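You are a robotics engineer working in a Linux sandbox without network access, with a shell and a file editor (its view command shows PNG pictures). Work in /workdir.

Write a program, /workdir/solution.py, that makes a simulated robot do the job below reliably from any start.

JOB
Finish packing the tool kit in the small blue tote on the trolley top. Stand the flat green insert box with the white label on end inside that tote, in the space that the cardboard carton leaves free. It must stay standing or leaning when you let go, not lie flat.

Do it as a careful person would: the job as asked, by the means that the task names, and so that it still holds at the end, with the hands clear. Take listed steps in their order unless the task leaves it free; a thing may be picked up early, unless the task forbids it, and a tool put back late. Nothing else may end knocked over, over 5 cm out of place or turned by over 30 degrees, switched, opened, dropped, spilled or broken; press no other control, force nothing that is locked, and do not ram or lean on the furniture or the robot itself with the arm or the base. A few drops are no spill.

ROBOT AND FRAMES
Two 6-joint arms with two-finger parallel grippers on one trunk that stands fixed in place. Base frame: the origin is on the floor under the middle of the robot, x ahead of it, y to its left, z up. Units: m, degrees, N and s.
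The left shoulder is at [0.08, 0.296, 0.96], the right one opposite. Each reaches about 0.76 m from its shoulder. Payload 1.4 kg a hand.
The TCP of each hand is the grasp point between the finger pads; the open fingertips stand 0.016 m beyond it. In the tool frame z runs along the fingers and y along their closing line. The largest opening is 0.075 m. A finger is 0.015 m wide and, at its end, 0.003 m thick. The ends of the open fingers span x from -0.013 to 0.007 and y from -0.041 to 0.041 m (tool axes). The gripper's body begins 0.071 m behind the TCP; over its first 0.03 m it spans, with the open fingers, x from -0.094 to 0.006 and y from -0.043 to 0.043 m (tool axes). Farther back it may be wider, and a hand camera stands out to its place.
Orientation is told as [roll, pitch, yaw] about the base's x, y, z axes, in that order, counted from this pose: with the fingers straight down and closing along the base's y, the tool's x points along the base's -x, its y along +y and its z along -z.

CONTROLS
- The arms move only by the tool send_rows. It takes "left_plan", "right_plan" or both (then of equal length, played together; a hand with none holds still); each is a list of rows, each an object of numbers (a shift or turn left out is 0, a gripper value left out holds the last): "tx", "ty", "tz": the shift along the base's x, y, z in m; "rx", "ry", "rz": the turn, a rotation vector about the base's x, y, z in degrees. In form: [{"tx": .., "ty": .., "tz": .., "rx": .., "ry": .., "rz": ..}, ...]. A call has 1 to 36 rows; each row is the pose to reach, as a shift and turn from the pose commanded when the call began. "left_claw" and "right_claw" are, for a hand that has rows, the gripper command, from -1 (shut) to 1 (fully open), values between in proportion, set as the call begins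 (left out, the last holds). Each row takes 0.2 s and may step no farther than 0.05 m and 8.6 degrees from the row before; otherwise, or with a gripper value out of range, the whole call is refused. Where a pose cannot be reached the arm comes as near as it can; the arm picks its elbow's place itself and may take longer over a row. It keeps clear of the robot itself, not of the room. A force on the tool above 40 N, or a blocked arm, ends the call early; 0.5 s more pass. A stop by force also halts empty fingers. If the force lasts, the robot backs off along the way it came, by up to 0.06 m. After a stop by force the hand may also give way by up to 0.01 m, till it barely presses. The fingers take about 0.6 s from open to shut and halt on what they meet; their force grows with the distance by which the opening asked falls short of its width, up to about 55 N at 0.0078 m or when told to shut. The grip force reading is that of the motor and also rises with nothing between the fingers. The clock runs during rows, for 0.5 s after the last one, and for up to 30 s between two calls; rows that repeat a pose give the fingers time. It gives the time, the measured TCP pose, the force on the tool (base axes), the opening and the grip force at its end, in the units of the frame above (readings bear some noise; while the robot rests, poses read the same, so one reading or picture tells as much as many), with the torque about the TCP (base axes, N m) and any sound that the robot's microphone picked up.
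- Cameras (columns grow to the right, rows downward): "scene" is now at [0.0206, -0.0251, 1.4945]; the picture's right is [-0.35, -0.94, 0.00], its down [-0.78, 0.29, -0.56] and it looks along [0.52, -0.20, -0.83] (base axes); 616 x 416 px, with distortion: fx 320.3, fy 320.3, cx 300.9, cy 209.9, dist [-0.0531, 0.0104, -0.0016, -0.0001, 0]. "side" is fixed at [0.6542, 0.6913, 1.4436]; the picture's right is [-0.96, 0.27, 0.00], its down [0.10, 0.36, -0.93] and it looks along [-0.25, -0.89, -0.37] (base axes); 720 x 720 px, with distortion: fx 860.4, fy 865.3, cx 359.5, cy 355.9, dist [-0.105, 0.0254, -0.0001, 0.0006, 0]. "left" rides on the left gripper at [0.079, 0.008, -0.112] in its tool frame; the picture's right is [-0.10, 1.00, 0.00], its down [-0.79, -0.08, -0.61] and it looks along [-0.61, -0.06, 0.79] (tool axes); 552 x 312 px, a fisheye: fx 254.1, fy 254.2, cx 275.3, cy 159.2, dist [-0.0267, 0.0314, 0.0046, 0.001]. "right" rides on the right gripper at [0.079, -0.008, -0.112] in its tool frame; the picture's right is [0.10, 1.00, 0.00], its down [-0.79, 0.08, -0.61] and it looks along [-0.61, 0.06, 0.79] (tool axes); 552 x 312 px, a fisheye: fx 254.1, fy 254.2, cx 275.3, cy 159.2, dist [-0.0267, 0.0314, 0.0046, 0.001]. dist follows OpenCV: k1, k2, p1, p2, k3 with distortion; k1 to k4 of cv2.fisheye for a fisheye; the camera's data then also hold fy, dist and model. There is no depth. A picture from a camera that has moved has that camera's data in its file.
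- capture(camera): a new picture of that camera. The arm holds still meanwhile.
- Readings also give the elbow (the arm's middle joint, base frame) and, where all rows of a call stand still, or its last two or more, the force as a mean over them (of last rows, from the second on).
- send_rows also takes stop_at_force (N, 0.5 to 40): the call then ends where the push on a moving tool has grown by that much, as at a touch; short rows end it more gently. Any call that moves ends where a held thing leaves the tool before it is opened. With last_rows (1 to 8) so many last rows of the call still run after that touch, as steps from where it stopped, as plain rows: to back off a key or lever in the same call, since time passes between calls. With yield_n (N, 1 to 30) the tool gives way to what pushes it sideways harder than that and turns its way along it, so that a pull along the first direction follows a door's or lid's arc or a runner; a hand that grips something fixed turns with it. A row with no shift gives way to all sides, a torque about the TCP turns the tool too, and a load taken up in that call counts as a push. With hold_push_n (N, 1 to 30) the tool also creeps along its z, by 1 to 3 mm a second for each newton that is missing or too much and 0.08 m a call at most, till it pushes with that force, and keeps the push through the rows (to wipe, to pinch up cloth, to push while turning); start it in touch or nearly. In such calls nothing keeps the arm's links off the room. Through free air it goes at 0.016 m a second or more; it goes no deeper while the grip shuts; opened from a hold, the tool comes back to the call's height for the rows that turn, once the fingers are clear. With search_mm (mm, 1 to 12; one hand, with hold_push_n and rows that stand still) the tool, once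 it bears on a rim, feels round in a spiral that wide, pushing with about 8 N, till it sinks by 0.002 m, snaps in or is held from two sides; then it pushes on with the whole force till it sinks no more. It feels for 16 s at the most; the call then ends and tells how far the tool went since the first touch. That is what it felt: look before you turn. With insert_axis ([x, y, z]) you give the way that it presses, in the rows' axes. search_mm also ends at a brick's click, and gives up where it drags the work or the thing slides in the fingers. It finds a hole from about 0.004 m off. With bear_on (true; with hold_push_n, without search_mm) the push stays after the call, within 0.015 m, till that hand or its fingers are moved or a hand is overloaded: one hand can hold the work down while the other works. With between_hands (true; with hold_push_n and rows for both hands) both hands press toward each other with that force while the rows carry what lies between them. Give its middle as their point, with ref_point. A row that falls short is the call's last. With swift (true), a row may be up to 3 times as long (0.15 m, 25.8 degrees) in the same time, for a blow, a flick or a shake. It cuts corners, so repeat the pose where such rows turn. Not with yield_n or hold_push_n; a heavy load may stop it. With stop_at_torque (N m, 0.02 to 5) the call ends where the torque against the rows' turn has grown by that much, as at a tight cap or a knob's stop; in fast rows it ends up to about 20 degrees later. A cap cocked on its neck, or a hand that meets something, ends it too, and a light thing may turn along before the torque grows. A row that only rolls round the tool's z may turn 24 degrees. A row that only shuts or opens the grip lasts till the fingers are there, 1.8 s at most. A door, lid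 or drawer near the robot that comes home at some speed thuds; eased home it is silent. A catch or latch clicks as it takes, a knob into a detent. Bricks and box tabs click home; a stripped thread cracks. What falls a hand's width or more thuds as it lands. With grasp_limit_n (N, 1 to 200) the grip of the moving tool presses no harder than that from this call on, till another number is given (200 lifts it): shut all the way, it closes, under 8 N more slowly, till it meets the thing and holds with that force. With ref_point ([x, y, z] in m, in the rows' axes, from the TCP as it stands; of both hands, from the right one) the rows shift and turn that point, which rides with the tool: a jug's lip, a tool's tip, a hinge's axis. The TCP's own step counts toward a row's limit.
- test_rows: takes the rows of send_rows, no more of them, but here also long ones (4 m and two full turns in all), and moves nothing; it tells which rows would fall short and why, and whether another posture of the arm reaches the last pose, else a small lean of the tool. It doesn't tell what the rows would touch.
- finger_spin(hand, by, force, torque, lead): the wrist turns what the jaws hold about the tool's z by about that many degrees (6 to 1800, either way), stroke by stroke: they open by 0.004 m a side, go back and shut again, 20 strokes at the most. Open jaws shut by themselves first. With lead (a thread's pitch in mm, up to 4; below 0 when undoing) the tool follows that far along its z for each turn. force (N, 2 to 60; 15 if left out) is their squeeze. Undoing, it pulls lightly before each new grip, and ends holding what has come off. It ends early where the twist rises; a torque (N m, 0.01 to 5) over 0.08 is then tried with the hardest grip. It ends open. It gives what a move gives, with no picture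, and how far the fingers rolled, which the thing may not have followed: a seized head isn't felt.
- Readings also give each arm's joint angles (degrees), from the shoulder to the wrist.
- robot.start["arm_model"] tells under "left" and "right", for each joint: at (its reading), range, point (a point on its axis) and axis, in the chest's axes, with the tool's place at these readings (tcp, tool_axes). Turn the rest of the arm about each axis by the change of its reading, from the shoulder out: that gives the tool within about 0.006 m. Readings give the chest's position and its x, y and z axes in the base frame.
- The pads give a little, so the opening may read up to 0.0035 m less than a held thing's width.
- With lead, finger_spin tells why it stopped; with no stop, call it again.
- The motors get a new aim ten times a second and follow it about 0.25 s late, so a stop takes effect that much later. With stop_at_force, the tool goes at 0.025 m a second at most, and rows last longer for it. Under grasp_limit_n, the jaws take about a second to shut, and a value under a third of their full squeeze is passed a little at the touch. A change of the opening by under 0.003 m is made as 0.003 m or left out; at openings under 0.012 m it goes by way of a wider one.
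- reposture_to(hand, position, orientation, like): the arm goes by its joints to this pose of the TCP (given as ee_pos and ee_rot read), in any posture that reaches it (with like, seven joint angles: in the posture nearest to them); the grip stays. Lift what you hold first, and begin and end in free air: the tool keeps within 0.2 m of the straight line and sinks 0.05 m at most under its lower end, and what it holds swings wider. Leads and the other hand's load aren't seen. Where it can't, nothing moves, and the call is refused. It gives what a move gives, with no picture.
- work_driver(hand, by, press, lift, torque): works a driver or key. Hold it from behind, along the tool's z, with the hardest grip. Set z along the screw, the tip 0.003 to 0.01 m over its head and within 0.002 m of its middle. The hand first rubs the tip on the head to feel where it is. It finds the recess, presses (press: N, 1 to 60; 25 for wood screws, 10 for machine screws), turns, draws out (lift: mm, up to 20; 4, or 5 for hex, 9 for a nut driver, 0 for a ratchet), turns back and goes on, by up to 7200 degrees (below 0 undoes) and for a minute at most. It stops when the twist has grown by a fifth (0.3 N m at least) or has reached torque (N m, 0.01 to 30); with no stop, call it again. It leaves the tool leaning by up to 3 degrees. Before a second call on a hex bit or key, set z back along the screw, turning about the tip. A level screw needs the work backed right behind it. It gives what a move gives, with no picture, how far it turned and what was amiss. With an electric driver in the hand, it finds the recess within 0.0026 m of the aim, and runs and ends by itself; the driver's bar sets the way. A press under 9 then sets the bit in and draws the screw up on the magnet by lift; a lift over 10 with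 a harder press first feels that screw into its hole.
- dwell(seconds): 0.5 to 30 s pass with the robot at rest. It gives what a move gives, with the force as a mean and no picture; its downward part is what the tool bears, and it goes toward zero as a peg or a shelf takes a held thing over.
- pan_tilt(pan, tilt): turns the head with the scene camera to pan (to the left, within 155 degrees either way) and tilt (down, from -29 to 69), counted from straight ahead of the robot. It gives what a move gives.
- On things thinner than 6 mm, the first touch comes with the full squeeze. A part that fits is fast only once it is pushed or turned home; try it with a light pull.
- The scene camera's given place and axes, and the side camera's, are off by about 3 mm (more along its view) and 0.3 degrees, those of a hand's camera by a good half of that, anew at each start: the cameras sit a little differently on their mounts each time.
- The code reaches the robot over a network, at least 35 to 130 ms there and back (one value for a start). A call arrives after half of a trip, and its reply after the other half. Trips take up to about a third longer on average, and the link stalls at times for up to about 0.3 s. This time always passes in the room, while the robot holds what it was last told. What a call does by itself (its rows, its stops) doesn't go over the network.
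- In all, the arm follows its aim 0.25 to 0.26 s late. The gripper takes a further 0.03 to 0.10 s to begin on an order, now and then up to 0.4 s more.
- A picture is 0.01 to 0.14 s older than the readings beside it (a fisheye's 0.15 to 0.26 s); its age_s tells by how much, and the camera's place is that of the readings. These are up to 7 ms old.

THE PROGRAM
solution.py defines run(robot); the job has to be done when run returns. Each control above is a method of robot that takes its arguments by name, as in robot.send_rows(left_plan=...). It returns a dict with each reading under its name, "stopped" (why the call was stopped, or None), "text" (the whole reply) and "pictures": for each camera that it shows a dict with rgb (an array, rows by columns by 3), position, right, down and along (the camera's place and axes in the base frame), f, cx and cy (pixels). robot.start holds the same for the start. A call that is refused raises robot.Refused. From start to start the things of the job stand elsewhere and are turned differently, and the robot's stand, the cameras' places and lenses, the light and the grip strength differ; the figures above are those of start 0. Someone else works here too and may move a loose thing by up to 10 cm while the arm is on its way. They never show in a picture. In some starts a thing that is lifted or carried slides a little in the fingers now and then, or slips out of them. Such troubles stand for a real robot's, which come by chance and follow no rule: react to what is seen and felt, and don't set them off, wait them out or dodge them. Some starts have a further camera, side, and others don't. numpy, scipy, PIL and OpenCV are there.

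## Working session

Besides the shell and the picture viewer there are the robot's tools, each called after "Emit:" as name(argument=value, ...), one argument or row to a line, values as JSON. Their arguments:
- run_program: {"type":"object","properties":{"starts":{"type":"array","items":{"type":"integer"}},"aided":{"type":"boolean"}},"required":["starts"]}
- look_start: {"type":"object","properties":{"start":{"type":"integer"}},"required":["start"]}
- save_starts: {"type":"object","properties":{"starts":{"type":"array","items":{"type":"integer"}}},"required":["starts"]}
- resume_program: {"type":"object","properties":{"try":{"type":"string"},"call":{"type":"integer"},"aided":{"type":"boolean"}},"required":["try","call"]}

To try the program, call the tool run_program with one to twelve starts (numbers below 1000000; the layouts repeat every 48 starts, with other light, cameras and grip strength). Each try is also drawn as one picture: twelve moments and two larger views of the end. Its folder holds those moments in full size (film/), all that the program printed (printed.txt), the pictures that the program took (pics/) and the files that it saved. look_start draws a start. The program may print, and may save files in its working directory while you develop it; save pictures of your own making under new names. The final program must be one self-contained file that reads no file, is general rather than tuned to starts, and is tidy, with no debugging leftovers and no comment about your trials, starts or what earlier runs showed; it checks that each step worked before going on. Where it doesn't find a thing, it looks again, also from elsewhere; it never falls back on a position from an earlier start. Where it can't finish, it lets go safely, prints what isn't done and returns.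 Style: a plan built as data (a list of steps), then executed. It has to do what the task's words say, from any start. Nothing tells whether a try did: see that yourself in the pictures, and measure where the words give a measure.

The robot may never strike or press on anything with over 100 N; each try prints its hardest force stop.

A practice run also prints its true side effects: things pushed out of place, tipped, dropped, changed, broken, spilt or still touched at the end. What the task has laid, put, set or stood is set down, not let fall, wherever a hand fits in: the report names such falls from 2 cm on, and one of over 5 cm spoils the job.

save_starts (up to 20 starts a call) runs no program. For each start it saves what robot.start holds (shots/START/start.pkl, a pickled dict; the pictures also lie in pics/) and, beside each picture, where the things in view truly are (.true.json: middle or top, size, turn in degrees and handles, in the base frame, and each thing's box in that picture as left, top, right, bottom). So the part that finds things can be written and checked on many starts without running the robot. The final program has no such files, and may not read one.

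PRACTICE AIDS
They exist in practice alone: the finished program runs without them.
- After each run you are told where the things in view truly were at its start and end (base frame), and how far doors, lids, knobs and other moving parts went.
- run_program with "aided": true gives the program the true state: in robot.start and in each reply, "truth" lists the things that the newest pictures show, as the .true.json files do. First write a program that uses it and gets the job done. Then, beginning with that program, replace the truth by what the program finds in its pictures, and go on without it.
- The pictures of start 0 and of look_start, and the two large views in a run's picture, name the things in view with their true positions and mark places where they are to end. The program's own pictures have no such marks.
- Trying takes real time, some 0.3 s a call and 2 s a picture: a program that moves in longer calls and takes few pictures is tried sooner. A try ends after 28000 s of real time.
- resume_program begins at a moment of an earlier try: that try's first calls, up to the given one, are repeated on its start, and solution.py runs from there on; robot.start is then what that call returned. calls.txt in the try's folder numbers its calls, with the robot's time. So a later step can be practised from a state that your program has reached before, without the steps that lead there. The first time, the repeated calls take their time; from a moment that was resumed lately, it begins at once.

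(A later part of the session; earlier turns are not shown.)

```bash
cd /workdir && cat src/e_steps.py src/z_dev.py lg.py nt.sh
```

```text
# --------------------------------------------------------------- the steps

PARK = np.array([-6.0, -28, 85, 75, 90, 0])
HEAD_VIEWS = [(-15, 48), (-32, 44), (5, 52)]
GRIP_FORCE = 20
IN_SIGHT = (0.02, 0.02, 0.008, 4, 4, 10)
SEEN_AGAIN = (0.006, 0.006, 0.006, 1.5, 1.5, 3)
IN_THE_FINGERS = (0.012, 0.002, 0.008, 2, 15, 2)
READING_ERROR = (0.012, 0.012, 0.012, 5, 5, 5)
LIKE = 0.7
ROUNDS = 12

Step = namedtuple("Step", "title action arguments", defaults=[()])


class Job:
    """What is known of the work place, and the steps that act on it."""

    def __init__(self, robot):
        self.robot, self.hand = robot, Hand(robot)
        self.room = self.box = self.seen = self.label = self.grip = self.stand = self.way_out = None
        self.holding = self.done = False

    def park(self):
        hand = self.hand
        if self.room is None and hand.pose[2, 3] < TOP + 0.1:
            hand.glide(shift(-0.02, 0, TOP + 0.1 - hand.pose[2, 3]) @ hand.pose, 0.03)
        hand.travel(self.room, PARK)

    def survey(self):
        for pan, tilt in HEAD_VIEWS:
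            self.robot.pan_tilt(pan=pan, tilt=tilt)
            picture = self.hand.look("scene")
            top, tote = find_top(picture), find_tote(picture)
            carton = tote is not None and find_carton(picture, tote)
            if top is None or not carton:
                continue
            self.room = Room(top, tote, carton, find_clutter(picture, top))
            if self.stand and shows_label(picture, tote @ self.stand):
                self.done = True
                return
            for guess in match_box(picture, TOP, WORK_AREA):
                if self.room.on_top(guess[:2, 3]) > 0:
                    self.box, share = fit_box(picture, guess, ON_THE_TOP, 4)
                    if share > 0.6:
                        return
        raise Trouble("the box or the tote is not to be seen")

    def go_over(self, move):
        self.move = move
        self.hand.travel(self.room, solve_arm(backed_off(self.box @ move.grip, LOOK_FROM))[0],
                         right_claw=claw(move.opening))

    def sight(self):
        """Find the box with the hand's camera and remember the look of its label."""
        picture = self.hand.look("right")
        x, y, z = self.box[:3, 3]
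        guesses = [self.box]
        for guess in match_box(picture, z - BOX[2] / 2, (x - 0.12, x + 0.12, y - 0.12, y + 0.12)):
            guesses.append(guess if guess[:3, 0] @ self.box[:3, 0] > 0 else guess @ turn("z", 180))
        self.seen, share = max((fit_box(picture, guess, IN_SIGHT, 10) for guess in guesses), key=lambda fit: fit[1])
        note('sight', share, difference(self.seen, self.box))
        if share < 0.6 or np.linalg.norm((self.seen - self.box)[:3, 3]) > 0.03:
            raise Trouble("the box is not where it was")
        self.label = lid_view(picture, self.seen)

    def aim(self, move):
        hand = self.hand
        for distance in (0.022, 0, 0, 0):
            goal = backed_off(self.seen @ move.grip, distance)
            hand.settle(within_reach(goal, self.box @ move.grip, shift(z=TIP)), 0.004 if distance else 0.0015)
            self.seen, likeness = track_label(hand.look("right"), self.label, self.seen, SEEN_AGAIN)
            self.grip = np.linalg.inv(self.seen) @ hand.pose
            miss = np.abs((self.grip @ shift(z=TIP) - move.grip @ shift(z=TIP))[:3, 3])
            note('miss', likeness, miss, difference(self.seen, self.box))
            if likeness < LIKE:
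                raise Trouble("the box is not where it was")
            if np.all(miss < (0.004, 0.004, 0.002)):
                return
        if np.any(miss > (0.008, 0.008, 0.005)):
            raise Trouble("the fingers do not get to the box")

    def rake(self, move):
        stroke = (move.goal - self.box)[:3, 3]
        self.hand.glide(shift(*stroke) @ self.hand.pose, 0.008)
        self.hand.glide(shift(*-0.1 * stroke) @ self.hand.pose, 0.008)

    def check_hold(self):
        self.holding = abs(self.hand.opening - BOX[1]) < 0.005
        if not self.holding:
            raise Trouble("the box is not in the fingers")

    def grasp(self):
        self.hand.jaws(0, grasp_limit_n=GRIP_FORCE)
        self.check_hold()

    def lift(self):
        self.hand.glide(shift(z=0.022) @ self.hand.pose, 0.01)
        self.measure_grip()

    def measure_grip(self):
        """See how the box sits in the fingers, where it may have slid; returns the picture."""
        self.check_hold()
        picture = self.hand.look("right")
        near = seen_from(picture, self.hand.pose)
        for swing in (0, -15, 15, -30, 30):
            held, likeness = track_label(near, self.label, turn("y", swing) @ np.linalg.inv(self.grip), IN_THE_FINGERS)
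            note('held', likeness, difference(held, np.linalg.inv(self.grip)), np.linalg.inv(held)[:3, 3])
            if likeness > LIKE:
                self.grip = np.linalg.inv(held)
                return picture
        raise Trouble("the box has turned in the fingers")

    def carry(self, goal):
        """Bring the box just over a place on the top, keeping it low where the way is free."""
        hand = self.hand
        over = self.laid(goal, 0.018)
        joints, ease = solve_arm(between(hand.pose, over, 25))
        if (ease.min() > 0 and np.abs(np.diff(joints, axis=0)).max() < 20
                and self.room.clearance(joints, BOX[1], self.grip).min() > 0.008):
            hand.glide(over)
        else:
            hand.travel(self.room, solve_arm(over)[0], self.grip)
        self.check_hold()

    def laid(self, goal, height):
        """The tool's pose with the box as flat as may be and its lowest corner at height over a place."""
        pose = within_reach(goal @ self.grip, goal @ self.move.grip, np.linalg.inv(self.grip))
        lowest = place(pose @ np.linalg.inv(self.grip), cuboid(BOX))[:, 2].min()
        return shift(z=TOP + height + (self.seen - self.box)[2, 3] - lowest) @ pose

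    def set_down(self, goal):
        self.hand.settle(self.laid(goal, 0.012), 0.003)
        self.hand.glide(shift(z=-0.015) @ self.hand.pose, 0.005)

    def let_go(self, opening):
        self.hand.jaws(opening)
        self.holding = False

    def back_off(self):
        self.hand.glide(backed_off(self.hand.pose, LOOK_FROM))

    def plan_stand(self, walls=WALLS, least=0.003):
        self.plan = choose_stand(self.room, self.grip, walls, least)
        if self.plan is None:
            raise Trouble("the box cannot be stood from this grip")
        f = np.linalg.inv(self.room.tote) @ self.plan.final
        note('stand', self.plan.wall, self.plan.leeway, (f @ FOOT)[:2, 3], np.degrees(np.arccos(f[2, 2])))

    def tip_upright(self):
        self.plan_stand()
        self.hand.travel(self.room, solve_arm(self.plan.above @ self.grip)[0], self.grip)
        self.way_out = self.hand.pose
        self.measure_grip()

    def check_tote(self):
        picture = self.hand.look("scene")
        tote, share = fit_tote(picture, self.room.tote, ON_THE_TOP, 5)
        note('check tote', share, difference(tote, self.room.tote), find_carton(picture, tote))
        if share < 0.4:
            raise Trouble("the tote is not where it was")

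    def lower(self, share):
        """Lower the box part of the way, then see where the tote truly is from the hand."""
        self.plan_stand([self.plan.wall], 0)
        box = nudged(self.plan.above, share * difference(self.plan.final, self.plan.above))
        self.hand.settle(box @ self.grip, 0.004, 0.01)
        tote, fit = fit_tote(self.measure_grip(), self.room.tote, READING_ERROR, 45)
        note('tote', fit, difference(tote, self.room.tote))
        if fit > 0.6:
            self.room = self.room._replace(tote=tote)

    def box_in_tote(self):
        return np.linalg.inv(self.room.tote) @ self.hand.pose @ np.linalg.inv(self.grip)

    def touch_down(self):
        self.plan_stand([self.plan.wall], 0)
        self.hand.settle(shift(z=0.008) @ self.plan.final @ self.grip, 0.002, 0.01)
        for _ in range(2):
            height = (self.box_in_tote() @ FOOT)[2, 3] - (TOTE_FLOOR - TOP)
            if height > 0.001:
                self.hand.glide(shift(z=-0.002 - height) @ self.hand.pose, 0.005)
        self.check_hold()
        b = self.box_in_tote()
        note('down', (b @ FOOT)[:3, 3], np.degrees(np.arccos(b[2, 2])))
        self.hand.look("right")
        self.stand = np.linalg.inv(self.room.tote) @ self.plan.resting

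    def draw_out(self):
        hand = self.hand
        hand.glide(hand.pose @ shift(z=-0.03), 0.008)
        hand.glide(shift(z=0.07) @ hand.pose @ shift(z=-0.02))
        self.way_out = None

    def rise(self):
        if self.way_out is not None:
            self.hand.glide(self.way_out, 0.01)
            self.way_out = None


def plan_for(move):
    """The steps of one move."""
    reach = [Step("go over the box", Job.go_over, [move]),
             Step("find it with the hand's camera", Job.sight),
             Step("bring the fingers down", Job.aim, [move])]
    pick = reach + [Step("grasp the box", Job.grasp),
                    Step("lift it", Job.lift)]
    if move.kind == "rake":
        return reach + [Step("draw the box nearer", Job.rake, [move]), Step("back off", Job.back_off)]
    if move.kind == "carry":
        return pick + laying_plan(move.goal)
    return pick + [Step("tip it upright over the tote", Job.tip_upright),
                   Step("check the tote", Job.check_tote),
                   Step("dip its foot into the tote", Job.lower, [0.35]),
                   Step("lower it further", Job.lower, [0.6]),
                   Step("set its foot on the floor", Job.touch_down),
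                   Step("let it lean on the wall", Job.let_go, [RELEASE_OPENING]),
                   Step("draw the hand out", Job.draw_out)]


def laying_plan(goal):
    return [Step("carry the box to a free place", Job.carry, [goal]),
            Step("set it down", Job.set_down, [goal]),
            Step("let go", Job.let_go, [GRIP_OPENING]),
            Step("back off", Job.back_off)]


def recovery_plan(job):
    """The steps that free the hand after a trouble, with the box set down first if it is held."""
    rise = [Step("rise out of the tote", Job.rise)]
    if job.holding and abs(job.hand.opening - BOX[1]) < 0.005:
        places = resting_places(job.room, job.box, [job.move.grip])
        return rise + laying_plan(places[0] if len(places) else job.box)
    return [Step("open the fingers", Job.let_go, [RELEASE_OPENING])] + (
        rise if job.way_out is not None else [Step("back off", Job.back_off)])


LOOKING_PLAN = [Step("move the arm out of the view", Job.park),
                Step("look over the trolley top", Job.survey)]


def execute(job, plan):
    """Run the steps up to the first that fails; tells whether all worked."""
    for title, action, arguments in plan:
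        try:
            action(job, *arguments)
            note('STEP', title, job)
        except (Trouble, job.robot.Refused) as trouble:
            print(f"Trouble: could not {title}: {trouble}")
            job.hand.look("scene"); job.hand.look("right"); job.hand.look("side")
            return False
    return True


def run(robot):
    job = Job(robot)
    for _ in range(ROUNDS):
        if not execute(job, LOOKING_PLAN) or job.done:
            break
        move = choose_move(job.room, job.box)
        note('MOVE', move.kind, job.box[:3, 3], heading(job.box), move.grip[:3, 3], move.grip[:3, 2], move.goal is not None and move.goal[:2, 3])
        if not execute(job, plan_for(move)):
            execute(job, recovery_plan(job))
    print("The job is done." if job.done else "Not done.")


# ---- development wrapper
import pickle
LOG=[]; SEEN=[0]; LINES=[]
real_print=print
def print(*a): LINES.append(' '.join(str(x) for x in a))
class Spy:
    def __init__(s,r): s.r=r; s.start=r.start; s.Refused=r.Refused
    def __getattr__(s,n):
        f=getattr(s.r,n)
        def g(**kw):
            o=f(**kw); LOG.append((n,kw,o))
            if o.get('stopped'): print('   STOP',len(LOG),o['stopped'])
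            if n=='capture':
                out=[]
                for t in o.get('truth',[]):
                    if t['name']=='carbide insert box': out.append(('box',t['centre'],t['yaw'],t['tilt'],t['foot_top_z']))
                    if t['name']=='small parts tote': out.append(('tote',t['centre'][:2],t['yaw']))
                if out and out!=SEEN[0]: print('      [%d %s]'%(len(LOG),kw['camera']),*out)
                SEEN[0]=out
            return o
        return g
def note(*a):
    if a[0]=='STEP':
        h=a[2].hand; l=h.reading
        print('%d %s: t'%(len(LOG),a[1]),l['t'],l['right_ee_pos'],l['right_ee_rot'],'F',l['right_ft_force'],'w',l['right_gripper_width'],l['right_grasp_force'],'q',h.joints)
    else: print('  ',len(LOG),*[round(float(x),3) if isinstance(x,(float,np.floating)) else x for x in a])
real_run=run
def run(robot):
    np.set_printoptions(precision=4,suppress=True,linewidth=200)
    robot=Spy(robot)
    try: real_run(robot)
    finally:
        pickle.dump((robot.start,LOG),open('log.pkl','wb')); open('notes.txt','w').write('\n'.join(LINES)+'\n')
        for l in LINES:
            if any(w in l for w in ('STOP','Trouble','MOVE','done')): real_print(l[:200])
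exec(''.join(open('/workdir/src/'+f).read() for f in ('a_head.py','b_vision.py','c_arm.py','d_plan.py')))
import pickle,dev,time,sys
np.set_printoptions(precision=4,suppress=True,linewidth=200)
class Log:
    def __init__(s,run): s.start,s.L=pickle.load(open(f'/workdir/runs/{run}/log.pkl','rb'))
    def pic(s,n):
        nm,kw,o=s.L[n-1]; return o['pictures'][kw['camera']]
    def hand(s,n):
        class R: start=s.start
        h=Hand(R)
        for nm,kw,o in s.L[:n]:
            if 'right_ee_pos' in o: h.reading=o
        return h
    def true(s,n,name='carbide insert box'):
        for t in s.L[n-1][2].get('truth',[]):
            if t['name']==name: return t
    def caps(s,cam): return [i+1 for i,(nm,kw,o) in enumerate(s.L) if nm=='capture' and kw['camera']==cam]
def wire(corners,pose):
    V=place(pose,corners); return [(V[a],V[b]) for a,b in [(0,1),(1,2),(2,3),(3,0),(4,5),(5,6),(6,7),(7,4),(0,4),(1,5),(2,6),(3,7)]]
def tiltof(g): return np.degrees(np.arctan2(-g[0,2],-g[2,2]))
def tile(ims,cols,out):
    h=max(i.shape[0] for i in ims); w=max(i.shape[1] for i in ims); rows=(len(ims)+cols-1)//cols
    M=np.zeros((rows*h,cols*w,3),np.uint8)
    for k,i in enumerate(ims): M[k//cols*h:k//cols*h+i.shape[0],k%cols*w:k%cols*w+i.shape[1]]=i
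    cv2.imwrite(out,M)
grep -v -E "go over|find it|move the arm|look over|back off|let go|open the|check the tote|grasp the" runs/$1/notes.txt | sed -E "s/ q \[.*//; s/\('tote'.*//; s/ F \[[^]]*\]//; s/  +/ /g" | cut -c1-150
```

```bash
cd /workdir && ls runs | tail -30 && ls runs/011_start7 && cat dev.py mont.py t3.py t5.py t7.py t8.py
```

```text
002_start1
003_start0
004_start11
004_start17
005_start0
006_start0
007_start0
007_start10
007_start11
008_start0
009_start0
010_start0
011_start0
011_start1
011_start2
011_start3
011_start4
011_start5
011_start6
011_start7
011_start8
011_start9
calls.txt
film
film.png
log.pkl
notes.txt
pics
printed.txt
solution.py
import numpy as np, cv2, pickle, json, glob
from scipy.spatial.transform import Rotation as Rot
DOWN=np.diag([-1.,1.,-1.])
def toolR(rpy): return Rot.from_euler('xyz',rpy,degrees=True).as_matrix()@DOWN
def project(p,P):
    P=np.atleast_2d(P); R=np.array([p['right'],p['down'],p['along']],float)
    c=(P-np.array(p['position']))@R.T
    d=p['dist']
    if p['model']=='fisheye':
        r=np.hypot(c[:,0],c[:,1]); th=np.arctan2(r,c[:,2]); t2=th*th
        s=th*(1+t2*(d[0]+t2*(d[1]+t2*(d[2]+t2*d[3]))))/np.maximum(r,1e-9)
        x,y=c[:,0]*s,c[:,1]*s
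    else:
        a,b=c[:,0]/c[:,2],c[:,1]/c[:,2]; r2=a*a+b*b
        k=1+r2*(d[0]+r2*(d[1]+r2*d[4]))
        x=a*k+2*d[2]*a*b+d[3]*(r2+2*a*a); y=b*k+d[2]*(r2+2*b*b)+2*d[3]*a*b
    return np.c_[p['f']*x+p['cx'],p['fy']*y+p['cy']]
def load(n): return pickle.load(open(f'shots/{n}/start.pkl','rb'))
def truth(n):
    th={}
    for f in glob.glob(f'shots/{n}/pics/*.true.json'):
        for t in json.load(open(f))['things']: th[t['name']]=t
    return th
def cuboid(c,size,yaw):
    R=Rot.from_euler('z',yaw,degrees=True).as_matrix()
    V=np.array([[x,y,z] for z in(-.5,.5) for x,y in((-.5,-.5),(.5,-.5),(.5,.5),(-.5,.5))])*size@R.T+c
    return [(V[a],V[b]) for a,b in [(0,1),(1,2),(2,3),(3,0),(4,5),(5,6),(6,7),(7,4),(0,4),(1,5),(2,6),(3,7)]]
def draw(im,p,segs,K=1,col=(0,255,255),off=(0,0)):
    for a,b in segs:
        u=(project(p,np.linspace(a,b,12))-off+.5)*K-.5
        cv2.polylines(im,[np.round(u*16).astype(np.int32)],False,col,1,cv2.LINE_AA,4)
def big(p,K=2): return cv2.resize(p['rgb'][:,:,::-1].copy(),None,fx=K,fy=K,interpolation=cv2.INTER_CUBIC)
import sys,cv2,numpy as np
out=sys.argv[1]; cols=int(sys.argv[2]); sc=float(sys.argv[3]); fs=sys.argv[4:]
ims=[]
for f in fs:
    im=cv2.imread(f)
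    if im is None: continue
    im=cv2.resize(im,None,fx=sc,fy=sc,interpolation=cv2.INTER_AREA if sc<1 else cv2.INTER_CUBIC)
    cv2.putText(im,f[-34:],(3,12),0,0.4,(0,255,255),1)
    ims.append(im)
h=max(i.shape[0] for i in ims); w=max(i.shape[1] for i in ims)
rows=(len(ims)+cols-1)//cols
M=np.zeros((rows*h,cols*w,3),np.uint8)
for k,i in enumerate(ims): M[k//cols*h:k//cols*h+i.shape[0],k%cols*w:k%cols*w+i.shape[1]]=i
cv2.imwrite(out,M)
from lg import *
def mkroom(tx,ty,dx=0,dy=0):
    top=np.float32([[tx-.205,ty-.422],[tx+.5,ty-.422],[tx+.5,ty+.5],[tx-.205,ty+.5]])
    return Room(top,shift(tx+dx,ty+dy,TOP)@turn('z',90),(-0.095,-0.015),[(shift(tx+.3,ty-.119,TOP),(0.06,0.115,0.05))])
def desc(m):
    g=m.grip; return f'{m.kind} tilt {tiltof(g):.0f} at {g[:3,3].round(3)}'+('' if m.goal is None else f' -> {m.goal[:2,3]} {heading(m.goal):.0f}')
if __name__=='__main__':
  for n in range(20):
    T=dev.truth(n); room=mkroom(*T['small parts tote']['centre'][:2]); b=T['carbide insert box']
    box=shift(*b['centre'][:2],TOP+BOX[2]/2)@turn('z',b['yaw']); out=[]
    for k in range(4):
        t0=time.time(); m=choose_move(room,box); out.append(desc(m)+' %.1fs |'%(time.time()-t0))
        if m.kind=='stand': break
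        box=m.goal
    p=dev.load(n)['pictures']['scene']; cl=find_clutter(p,find_top(p))
    print(n,room.tote[:2,3],b['centre'][:2],b['yaw'],*out); print('       ',[(c[:2,3].round(2),h[:2].round(2)) for c,h in cl])
from lg import *
L=Log('005_start0')
S=(0.02,0.02,0.008,4,4,10)
b=shift(0.4516,-0.294,0.9065)@turn('z',116.5)
p=L.pic(28); seen,sh=fit_box(p,shift(0,.008,0)@b,S,10); print(sh,difference(seen,b))
label=lid_view(p,seen); ims=[]
for n in (30,33,37):
    p=L.pic(n); t0=time.time(); seen,k=track_label(p,label,seen,S); g=np.linalg.inv(seen)@L.hand(n).pose
    print(n,'%.2f'%k,difference(seen,b),'grip',g[:3,3],'%.1f'%tiltof(g),'%.2fs'%(time.time()-t0))
    s2,sh=fit_box(p,seen,S,3); print('      outline',sh,difference(s2,b))
for n in (40,46,47,52,57,65,71):
    h=L.hand(n); p=seen_from(L.pic(n),h.pose); held,k=track_label(p,label,np.linalg.inv(g),(0.012,0.002,0.008,2,15,2)); g2=np.linalg.inv(held)
    print(n,'%.2f'%k,'grip',g2[:3,3],'%.1f'%tiltof(g2))
    if k>0.6: g=g2
    if n>40:
        T=shift(.552,-.03,TOP)@turn('z',90); p=L.pic(n)
        t2,sh=fit_tote(p,T,(0.012,0.012,0.012,5,5,5),45)
        bx=shift(.55,-.031,TOP)@turn('z',90)@np.linalg.inv(t2)@h.pose@np.linalg.inv(g); tr=L.true(n)
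        print('     tote %.2f'%sh,difference(t2,T),'box',bx[:3,3],'%.1f'%np.degrees(np.arccos(bx[2,2])),'true',tr['centre'],tr['tilt'])
        im=dev.big(p,1); dev.draw(im,p,wire(TOTE_CORNERS,t2)[4:8]); dev.draw(im,p,wire(TOTE_CORNERS,T)[4:8],col=(0,0,255)); dev.draw(im,p,wire(LID_CORNERS,h.pose@np.linalg.inv(g))[4:8]); ims.append(im)
tile(ims,3,'pics/m.png')
from lg import *
def room_at(L,n):
    p=L.pic(n); top,tote=find_top(p),find_tote(p); return p,Room(top,tote,find_carton(p,tote),find_clutter(p,top))
if __name__=='__main__':
    L=Log('011_start9'); p,room=room_at(L,17); print([(c[:2,3],heading(c),h) for c,h in room.clutter], room.top[:,1].min())
    im=dev.big(p,2)
    for c,h in room.clutter: dev.draw(im,p,wire(cuboid(2*h*(1,1,.5),(0,0,.025)),c),2)
    cv2.imwrite('pics/m.png',im)
    box=shift(.692,-.36,.9065)@turn('z',46)
    print(choose_rake(room,box), choose_rake(room._replace(clutter=[]),box) is not None)
    L=Log('011_start4'); p,room=room_at(L,34); h=L.hand(53); print(h.joints,[(c[:2,3],h) for c,h in room.clutter])
    box=shift(0.3881,-0.2183,0.9065)@turn('z',57.179); m=choose_move(room,box); print(heading(m.goal),solve_arm(m.goal@m.grip))
    t=np.linspace(0,1,11)[:,None]; J=h.joints+(solve_arm(shift(z=.018)@m.goal@m.grip)[0]-h.joints)*t
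    for lift in (0,16): print(room.clearance(J-lift*np.sin(np.pi*t)*(0,1,0,0,0,0),.04,m.grip))
from t3 import *
rng=np.random.default_rng(0)
OP=0.052
end, along, tilt, twist, roll = grid((0, 180), (0, -0.018, -0.036, 0.018, 0.036), np.arange(-45, 21, 7.5),(0, -10, 10, -20, 20,-30,30), (0, -6, 6))
G=grip_on_box(end,along,tilt,twist,roll,OP)
for tx,ty in [(.5,-.031),(.55,-.031),(.55,-.081),(.6,-.031),(.6,-.081)]:
    room=mkroom(tx,ty); print(tx,ty)
    for yaw in (0,20,-20,45,-45,90):
      out=[]
      for al in (0.01,0.025,0.04,0.055,0.07):
        for dx in (-0.018,0.018):
            b=shift(tx+dx,ty+al,TOTE_FLOOR+.0065)@turn('z',yaw)
            if room.box_gap(b[None])[0]<-0.001: out.append('    -'); continue
            lw=room.leeway(b@G,OP); out.append('%5.0f'%(1e3*lw.max()))
      print('  yaw %3d'%yaw,*out)
```

View /workdir/start0/pics/000_scene.png

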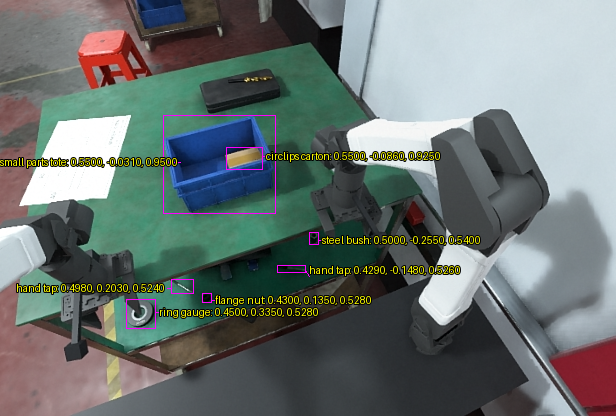

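View /workdir/runs/011_start2/film.png

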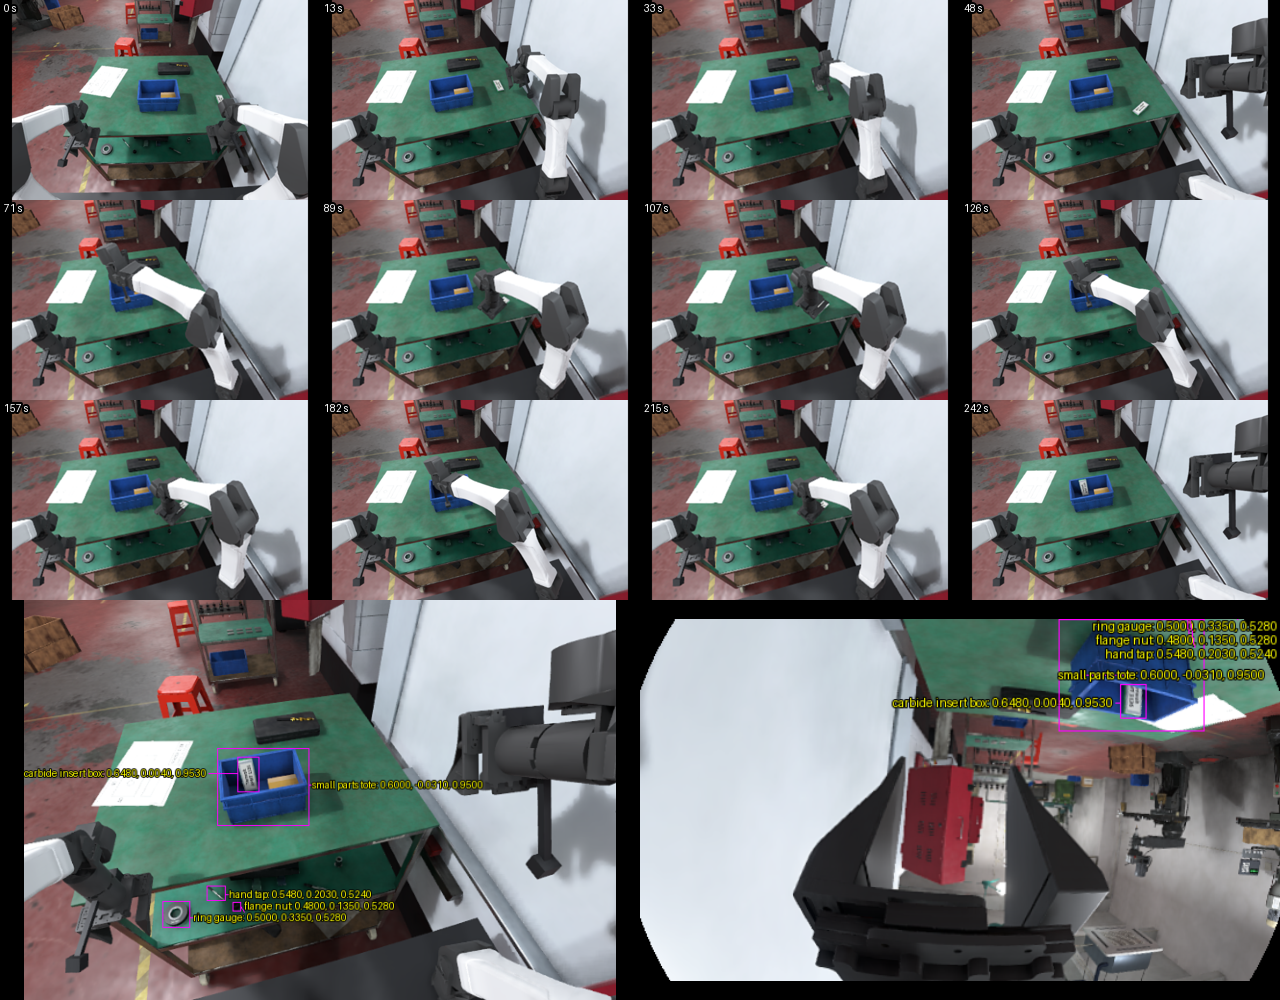

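```bash
cd /workdir && sh nt.sh 011_start2; sh nt.sh 011_start7
```

```text
 [4 scene] ('box', [0.585, -0.386, 0.906], 178.0, 0, [0.9, 0.913]) 
 4 MOVE carry [ 0.5896 -0.3907 0.9065] -2.424 [-0.008 0. 0.0119] [ 0.5 0. -0.866] [ 0.47 -0.27]
 6 sight 1.0 [-0.0037 0.006 -0.0081 1.1335 2.736 -1.341 ]
 [8 right] ('box', [0.634, -0.314, 0.906], 179.0, 0, [0.9, 0.913]) 
 8 miss -0.079 [0.0042 0.0031 0.0201] [-0.0061 0.0078 -0.0072 1.5769 3.1634 -0.5046]
Trouble: could not bring the fingers down: the box is not where it was
 16 MOVE carry [ 0.6401 -0.3184 0.9065] -1.495 [-0.0103 0. 0.0113] [ 0.6428 0. -0.766 ] [ 0.47 -0.27]
 18 sight 1.0 [-0.0039 0.007 -0.0103 0.7542 2.9843 -0.8922]
 20 miss 0.934 [0.0056 0.0034 0.0205] [-0.0042 0.0054 -0.0085 0.7973 3.1477 -0.99 ]
 24 miss 0.727 [0.0023 0.0025 0.0005] [-0.0005 0.0026 -0.0091 0.793 2.6723 -1.3712]
24 bring the fingers down: t 30.2 [0.6277, -0.3129, 0.9098] [0.8, -37.1, -3.2] w 0.0619 0.6
 [27 right] ('box', [0.626, -0.312, 0.912], 179.0, 2, [0.904, 0.92]) 
 27 held 0.775 [-0.0005 0.0016 -0.0003 0.3411 -0.1739 0.3278] [-0.0128 0.0008 0.0113]
27 lift it: t 34.3 [0.6206, -0.3122, 0.9157] [0.9, -34.9, -3.1] w 0.0391 19.2
28 carry the box to a free place: t 37.5 [0.4677, -0.2596, 0.9278] [-1.2, -39.8, -58.5] w 0.0391 19.2
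30 set it down: t 39.8 [0.4631, -0.2595, 0.9135] [0.1, -40.1, -59.7] w 0.0393 20.2
 [35 scene] ('box', [0.465, -0.265, 0.906], 122.0, 0, [0.9, 0.913]) 
 35 MOVE stand [ 0.4681 -0.2675 0.9065] 121.383 [0.0346 0. 0.0121] [-0.225 0. -0.9744] False
 37 sight 1.0 [-0.0035 -0.0029 -0.0056 -0.075 0.8615 -1.2909]
 39 miss 0.975 [0.0063 0.0012 0.0215] [-0.0023 -0.0043 -0.0055 0.8468 0.5627 -1.6859]
 45 miss 0.976 [0.0004 0.0005 0.0014] [-0.0014 -0.0037 -0.0054 0.9484 0.613 -1.7473]
45 bring the fingers down: t 60.1 [0.4493, -0.2419, 0.9152] [-0.3, 12.3, 119.8] w 0.0622 0.1
 [48 right] ('box', [0.461, -0.267, 0.915], 121.0, 2, [0.907, 0.922]) 
 48 held 0.971 [ 0.0003 -0.0014 -0.0011 -0.9327 0.7726 0.0176] [0.0342 0.0023 0.0127]
48 lift it: t 64.4 [0.4445, -0.2441, 0.9239] [1.4, 11.3, 119.8] w 0.0394 20.0
 48 stand 270.0 0.009 [ 0.03 -0.033] 77.5
 [50 right] ('box', [0.594, -0.002, 1.081], 25.0, 86, [1.032, 1.129]) 
 50 held 0.965 [-0.0005 0.0009 0.0007 -0.3258 0.1694 -0.1066] [0.0338 0.0015 0.0137]
50 tip it upright over the tote: t 70.8 [0.5931, -0.0035, 1.1071] [-4.3, -70.9, 2.4] w 0.0394 20.1
 51 check tote 0.527 [-0.0005 0.0009 -0. -0.0005 -0.0001 -0.1023] None
 51 stand 270.0 0.01 [ 0.03 -0.033] 77.5
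 [57 right] ('box', [0.608, 0.003, 1.038], 12.0, 84, [0.99, 1.087]) 
 57 held 0.963 [-0.0005 -0.0008 0.0005 -0.4341 0.1338 -0.0761] [0.0334 0.0024 0.0143]
 57 tote 0.857 [-0.003 -0.0012 -0.0072 0.8353 2.0495 -0.8415]
57 dip its foot into the tote: t 76.1 [0.6081, 0.0004, 1.0659] [-2.4, -69.2, 0.9] w 0.0394 20.3
 57 stand 270.0 0.011 [ 0.03 -0.033] 77.5
 [60 right] ('box', [0.631, 0.001, 0.999], 7.0, 83, [0.951, 1.048]) 
 60 held 0.514 [ 0.0019 0.0012 -0.0031 -0.1705 4.7409 0.126 ] [0.0336 0.0014 0.0137]
 60 held 0.534 [-0.0025 0.0011 0.0049 0.2866 -5.8434 -0.2481] [0.0338 0.0012 0.0162]
 60 held 0.432 [ 0.0044 0.0013 -0.008 -0.2641 15.3897 0.7535] [0.0332 0.0017 0.0149]
 60 held 0.296 [ -0.0129 0.001 0.0099 0.7912 -43.6699 0.4045] [0.0351 0.0009 0.0035]
 60 held 0.363 [ 0.0066 0.0007 -0.0136 -1.0234 22.569 -0.0724] [0.0342 0.0019 0.0138]
Trouble: could not lower it further: the box has turned in the fingers
64 rise out of the tote: t 82.2 [0.6019, -0.0016, 1.0959] [-1.8, -70.7, 0.1] w 0.0394 20.2
65 carry the box to a free place: t 88.6 [0.449, -0.2409, 0.9525] [-2.5, 10.3, 119.4] w 0.0394 20.1
67 set it down: t 91.0 [0.4501, -0.2439, 0.915] [-2.0, 12.0, 119.5] w 0.0394 19.9
 [72 scene] ('box', [0.468, -0.268, 0.906], 121.0, 0, [0.9, 0.913]) 
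 72 MOVE stand [ 0.471 -0.2709 0.9065] 121.195 [0.0346 0. 0.0121] [-0.225 0. -0.9744] False
 74 sight 1.0 [-0.0037 -0.0026 -0.0054 0.1432 0.7931 -1.4016]
 76 miss 0.972 [0.0056 0.0004 0.0213] [-0.0029 -0.0032 -0.0053 1.0026 0.08 -1.6704]
 78 miss 0.975 [0.0005 0.0017 0.001 ] [-0.0016 -0.0034 -0.0051 1.0858 -0.0103 -1.8708]
78 bring the fingers down: t 110.0 [0.4507, -0.2446, 0.9151] [-0.2, 12.5, 119.5] w 0.0615 0.0
 [81 right] ('box', [0.465, -0.269, 0.916], 121.0, 1, [0.909, 0.923]) 
 81 held 0.971 [-0.0006 0.0001 -0.0004 -0.8122 1.0418 0.2933] [0.0343 0.002 0.0135]
81 lift it: t 114.2 [0.4481, -0.2462, 0.9257] [1.1, 12.2, 119.8] w 0.0394 19.8
 81 stand 270.0 0.01 [ 0.03 -0.033] 77.5
 [83 right] ('box', [0.595, -0.001, 1.086], 21.0, 87, [1.037, 1.134]) 
 83 held 0.963 [-0.0003 0.001 0.0003 -0.7771 -0.0417 -0.2323] [0.0341 0.0012 0.0139]
83 tip it upright over the tote: t 120.7 [0.5938, -0.0033, 1.1125] [-3.4, -71.2, 2.4] w 0.0394 19.9
 84 check tote 0.52 [-0.0005 0.0012 -0. -0.0009 0.0001 0.0321] (np.float64(-0.04099999999999995), np.float64(-0.018999999999999934))
 84 stand 270.0 0.01 [ 0.03 -0.033] 77.5
 [87 right] ('box', [0.608, 0.004, 1.037], 11.0, 85, [0.988, 1.085]) 
 87 held 0.961 [ 0.0002 -0.0002 0.0003 -0.2735 0.017 -0.0912] [0.0343 0.0014 0.0141]
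 87 tote 0.855 [-0.0034 -0.0029 -0.0086 0.8605 2.3493 -0.7072]
87 dip its foot into the tote: t 123.5 [0.6084, -0.0004, 1.064] [-2.4, -69.6, 1.1] w 0.0394 19.9
 87 stand 270.0 0.011 [ 0.03 -0.033] 77.5
 [89 right] ('box', [0.631, -0.004, 1.001], 6.0, 83, [0.952, 1.049]) 
 89 held 0.642 [ 0.0015 0.0002 -0.0046 -0.4404 6.2265 -0.3171] [0.0336 0.0011 0.013 ]
 89 held 0.582 [ -0.0064 0.0006 0.0071 0.6535 -20.1908 1.1221] [0.0355 0.001 0.0108]
 89 held 0.6 [ 0.0045 -0.0001 -0.0106 -0.0075 12.2275 -0.1415] [0.035 0.0014 0.0104]
 89 held 0.532 [ -0.0081 0.0007 0.0076 -0.0012 -28.153 0.8813] [0.0357 0.001 0.0073]
 89 held 0.287 [ 0.0072 -0. -0.0175 -1.8273 28.4941 0.4395] [0.0352 0.0021 0.0139]
Trouble: could not lower it further: the box has turned in the fingers
93 rise out of the tote: t 129.0 [0.6026, -0.0016, 1.0986] [-2.6, -70.6, 1.9] w 0.0394 20.1
94 carry the box to a free place: t 135.2 [0.4486, -0.2387, 0.9553] [-2.4, 10.5, 119.2] w 0.0394 19.6
97 set it down: t 138.5 [0.4526, -0.2416, 0.9147] [-1.3, 12.5, 120.4] w 0.0394 20.0
 [102 scene] ('box', [0.47, -0.265, 0.906], 122.0, 0, [0.9, 0.913]) 
 102 MOVE stand [ 0.4734 -0.2677 0.9065] 121.992 [0.0346 0. 0.0121] [-0.225 0. -0.9744] False
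 104 sight 1.0 [-0.0041 -0.003 -0.0056 -0.4938 0.5671 -1.857 ]
 106 miss 0.971 [0.0046 0. 0.0215] [-0.0025 -0.003 -0.0049 0.1293 -0.51 -1.9993]
 112 miss 0.976 [0.0008 0.0001 0.002 ] [-0.0015 -0.004 -0.0053 0.5764 -0.8537 -2.2467]
 118 miss 0.973 [0.0011 0.0003 0.0019] [-0.0018 -0.0037 -0.0055 0.8005 -1.1599 -2.372 ]
118 bring the fingers down: t 165.1 [0.455, -0.2423, 0.9151] [-1.2, 13.0, 119.4] w 0.0615 0.2
 [121 right] ('box', [0.466, -0.269, 0.908], 122.0, 1, [0.9, 0.915]) 
 121 held 0.969 [-0.0002 -0.0029 -0.0009 -0.2585 0.6441 -0.9925] [0.033 0.0021 0.0135]
121 lift it: t 169.1 [0.4495, -0.2481, 0.9168] [0.4, 12.1, 119.2] w 0.0396 19.4
 121 stand 270.0 0.01 [ 0.03 -0.033] 77.5
 [123 right] ('box', [0.594, -0.002, 1.076], 40.0, 87, [1.027, 1.125]) 
 123 held 0.962 [-0.0006 0.001 0.0005 -0.2603 0.3639 -0.0885] [0.0324 0.0012 0.0143]
123 tip it upright over the tote: t 175.5 [0.5915, -0.0034, 1.101] [-0.8, -71.2, 1.1] w 0.0396 19.8
 124 check tote 0.534 [-0.0004 0.0011 -0. -0.0006 -0. 0.0026] None
 124 stand 270.0 0.01 [ 0.03 -0.033] 77.5
 [127 right] ('box', [0.608, 0.006, 1.04], 12.0, 86, [0.991, 1.088]) 
 127 held 0.962 [ 0.0003 -0. -0.0001 -0.3686 -0.1611 -0.0449] [0.0327 0.0013 0.014 ]
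 127 tote 0.855 [-0.0036 -0.0012 -0.009 0.8946 2.3193 -0.8341]
127 dip its foot into the tote: t 178.2 [0.6074, 0.0007, 1.0653] [3.1, -70.1, -3.5] w 0.0396 19.4
 127 stand 270.0 0.01 [ 0.03 -0.033] 77.5
 [130 right] ('box', [0.635, 0.001, 1.002], -4.0, 85, [0.953, 1.05]) 
 130 held 0.489 [ 0. 0.0006 -0.0019 -0.1115 3.083 0.074 ] [0.0317 0.0009 0.0139]
 130 held 0.501 [-0.0047 0.0006 0.0061 0.3255 -8.0564 -0.1763] [0.0321 0.0006 0.0167]
 130 held 0.392 [ 0.0034 0.0007 -0.0087 -0.1921 17.3446 0.6545] [0.0312 0.0011 0.0148]
 130 held 0.467 [ -0.0129 0.0008 0.0094 -0.1121 -43.0923 0.3853] [0.0339 0.0006 0.0039]
 130 held 0.291 [ 0.0066 -0.0001 -0.0169 -0.2943 27.7673 -0.0082] [0.0333 0.0015 0.0131]
Trouble: could not lower it further: the box has turned in the fingers
 [131 scene] ('box', [0.635, 0.001, 1.002], -5.0, 85, [0.953, 1.051]) 
134 rise out of the tote: t 184.3 [0.5966, -0.0019, 1.0855] [-1.5, -69.8, 1.7] w 0.0396 19.7
135 carry the box to a free place: t 190.6 [0.4506, -0.2409, 0.9561] [-1.2, 10.1, 117.8] w 0.0396 19.6
137 set it down: t 193.2 [0.453, -0.2439, 0.915] [-1.1, 12.0, 118.6] w 0.0396 19.1
 [142 scene] ('box', [0.47, -0.266, 0.906], 121.0, 0, [0.9, 0.913]) 
 142 MOVE stand [ 0.4731 -0.2687 0.9065] 120.904 [0.0346 0. 0.0121] [-0.225 0. -0.9744] False
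 144 sight 1.0 [-0.0036 -0.0026 -0.0048 0.126 0.804 -0.9877]
 146 miss 0.972 [0.0058 0.0022 0.0223] [-0.0025 -0.0041 -0.0043 0.4708 0.4421 -1.3544]
 148 miss 0.974 [0. 0.0012 0.0007] [-0.0017 -0.0035 -0.0043 0.7314 -0.0544 -1.4276]
148 bring the fingers down: t 212.1 [0.4535, -0.2427, 0.9153] [0.5, 12.8, 119.9] w 0.0616 0.1
 [151 right] ('box', [0.466, -0.267, 0.914], 121.0, 1, [0.907, 0.922]) 
 151 held 0.972 [-0.0008 -0.0005 -0.0005 -0.8495 0.3173 0.3621] [0.0337 0.002 0.0126]
151 lift it: t 216.1 [0.4502, -0.2444, 0.9234] [1.8, 12.1, 120.3] w 0.0396 20.2
 151 stand 270.0 0.009 [ 0.035 -0.033] 77.5
 [153 right] ('box', [0.629, 0.002, 1.088], 150.0, 93, [1.04, 1.137]) 
 153 held 0.966 [-0. 0.0011 0.0008 -0.5089 -0.0877 -0.1121] [0.0338 0.001 0.0134]
153 tip it upright over the tote: t 222.8 [0.6243, 0.0007, 1.1134] [-6.4, -77.1, 5.6] w 0.0396 19.9
 154 check tote 0.527 [-0.0005 0.001 -0. -0.0006 -0.0001 0.0633] None
 154 stand 270.0 0.01 [ 0.035 -0.033] 77.5
 [157 right] ('box', [0.629, 0.01, 1.04], 49.0, 89, [0.991, 1.088]) 
 157 held 0.968 [-0.0002 0. -0.0002 -0.2015 -0.016 -0.0947] [0.0336 0.001 0.0133]
 157 tote 0.852 [-0.0027 -0.0012 -0.0082 0.9308 2.2568 -0.7585]
157 dip its foot into the tote: t 225.6 [0.6276, 0.0061, 1.0651] [-2.7, -73.4, 2.2] w 0.0396 20.1
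 157 stand 270.0 0.01 [ 0.03 -0.033] 77.5
 [159 right] ('box', [0.626, 0.001, 1.002], 0.0, 83, [0.953, 1.05]) 
 159 held 0.79 [ 0.0014 -0.0005 -0.0004 -0.3079 0.9847 -0.1117] [0.0347 0.0016 0.0132]
 159 tote 0.859 [ 0.0027 0.0001 -0.0035 -0.5879 0.8632 -0.1883]
159 lower it further: t 227.2 [0.6276, -0.0034, 1.0296] [0.4, -67.6, -1.6] w 0.0396 19.9
 159 stand 270.0 0.01 [ 0.03 -0.033] 77.5
 162 down [ 0.0338 -0.0404 0.0102] 79.523
 [163 right] ('box', [0.646, 0.005, 0.954], -2.0, 80, [0.905, 1.002]) 
163 set its foot on the floor: t 231.1 [0.6482, -0.0003, 0.9815] [0.8, -64.2, -2.3] w 0.0394 19.9
164 let it lean on the wall: t 232.9 [0.6476, -0.0005, 0.9802] [0.4, -64.0, -2.0] w 0.0536 0.0
166 draw the hand out: t 236.1 [0.6048, -0.0023, 1.0482] [-2.0, -61.7, 0.3] w 0.0536 0.0
 [169 scene] ('box', [0.648, 0.004, 0.953], 2.0, 76, [0.905, 1.001]) 
 [4 scene] ('box', [0.482, -0.243, 0.906], 155.0, 0, [0.9, 0.913]) 
 4 MOVE carry [ 0.4885 -0.2502 0.9065] 155.275 [ 0.0103 -0. 0.0113] [-0.6428 0. -0.766 ] [ 0.47 -0.27]
 6 sight 1.0 [-0.0006 0.0028 -0.0058 -0.229 3.5614 -0.6027]
 9 miss 0.91 [0.0047 0.0017 0.0156] [-0.0035 0.0035 -0.0006 -0.0292 3.9434 -0.5131]
 13 miss 0.914 [0.0018 0.0007 0.0021] [-0.0015 0.0023 -0.003 -0.315 3.0772 -0.7203]
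 17 miss 0.882 [0.001 0.0013 0.001 ] [-0.0014 0.0039 -0.003 -0.4443 2.9291 -0.4992]
17 bring the fingers down: t 17.2 [0.4787, -0.2434, 0.9142] [-2.1, -37.4, -24.1] w 0.0619 0.0
 [20 right] ('box', [0.478, -0.245, 0.917], 155.0, 2, [0.909, 0.924]) 
 20 held 0.877 [-0.001 -0.001 0.0007 -0.0038 -0.0688 0.0673] [0.0104 0.0003 0.0102]
20 lift it: t 21.6 [0.4755, -0.2449, 0.9249] [-3.2, -36.2, -23.7] w 0.0392 15.6
21 carry the box to a free place: t 23.7 [0.4649, -0.2607, 0.9396] [0.6, -40.4, -60.3] w 0.0373 16.6
24 set it down: t 26.6 [0.467, -0.2621, 0.9219] [0.4, -40.9, -60.3] w 0.0373 16.4
 [29 scene] ('box', [0.468, -0.264, 0.906], 120.0, 0, [0.9, 0.913]) 
 29 MOVE stand [ 0.4744 -0.2705 0.9065] 120.644 [0.0362 0. 0.0126] [-0.3256 0. -0.9455] False
 31 sight 1.0 [-0.0063 0.0049 -0.0014 0.4875 1.3228 -0.434 ]
 33 miss 0.97 [0.0027 0.0015 0.0239] [-0.0055 0.0058 -0.0014 1.0518 0.6003 -0.4942]
 36 miss 0.971 [0.0024 0.0006 0.0009] [-0.005 0.004 -0.0012 1.2963 0.0691 -0.9354]
36 bring the fingers down: t 43.6 [0.4509, -0.2329, 0.9177] [0.2, 17.8, 120.5] w 0.0623 0.1
 [39 right] ('box', [0.465, -0.265, 0.907], 121.0, 0, [0.9, 0.914]) 
 39 held 0.967 [-0.0036 0.0003 0.0088 -0.3294 1.2261 0.0237] [ 0.0375 -0.0009 0.022 ]
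39 lift it: t 48.0 [0.4484, -0.2349, 0.9289] [1.7, 17.3, 121.0] w 0.0376 10.1
 39 stand 270.0 0.01 [ 0.045 -0.039] 77.5
 STOP 40 stopped in row 3 (right hand): the held thing left the tool; the commanded pose is now the measured one
Trouble: could not tip it upright over the tote: stopped in row 3 (right hand): the held thing left the tool; the commanded pose is now the measured o
 [41 scene] ('box', [0.47, -0.261, 0.906], 116.0, 0, [0.9, 0.913]) 
 48 MOVE stand [ 0.4761 -0.2674 0.9065] 115.794 [0.0362 0. 0.0126] [-0.3256 0. -0.9455] False
 50 sight 1.0 [-0.0066 0.0044 -0.0002 -0.261 0.6289 0.8276]
 52 miss 0.973 [0.0027 0.0002 0.0225] [-0.0059 0.0054 -0.0006 0.9975 -0.695 0.4869]
 54 miss 0.976 [0.0024 0.0003 0.0008] [-0.0054 0.0041 -0.0002 1.1659 -0.9061 0.1877]
54 bring the fingers down: t 67.9 [0.4534, -0.2288, 0.9184] [-0.5, 19.1, 116.7] w 0.0623 0.4
 [57 right] ('box', [0.467, -0.262, 0.916], 116.0, 1, [0.909, 0.923]) 
 57 held 0.972 [-0.0001 0.0009 -0.0005 -1.0097 0.852 -0.1597] [ 0.0383 -0.0004 0.0118]
57 lift it: t 72.2 [0.4513, -0.2292, 0.9287] [1.0, 18.8, 117.5] w 0.0396 16.2
 57 stand 270.0 0.009 [ 0.045 -0.039] 77.5
 STOP 58 stopped in row 14 (right hand): the held thing left the tool; the commanded pose is now the measured one
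Trouble: could not tip it upright over the tote: stopped in row 14 (right hand): the held thing left the tool; the commanded pose is now the measured 
 [59 scene] ('box', [0.634, -0.222, 0.906], -17.0, 180, [0.9, 0.913]) 
```

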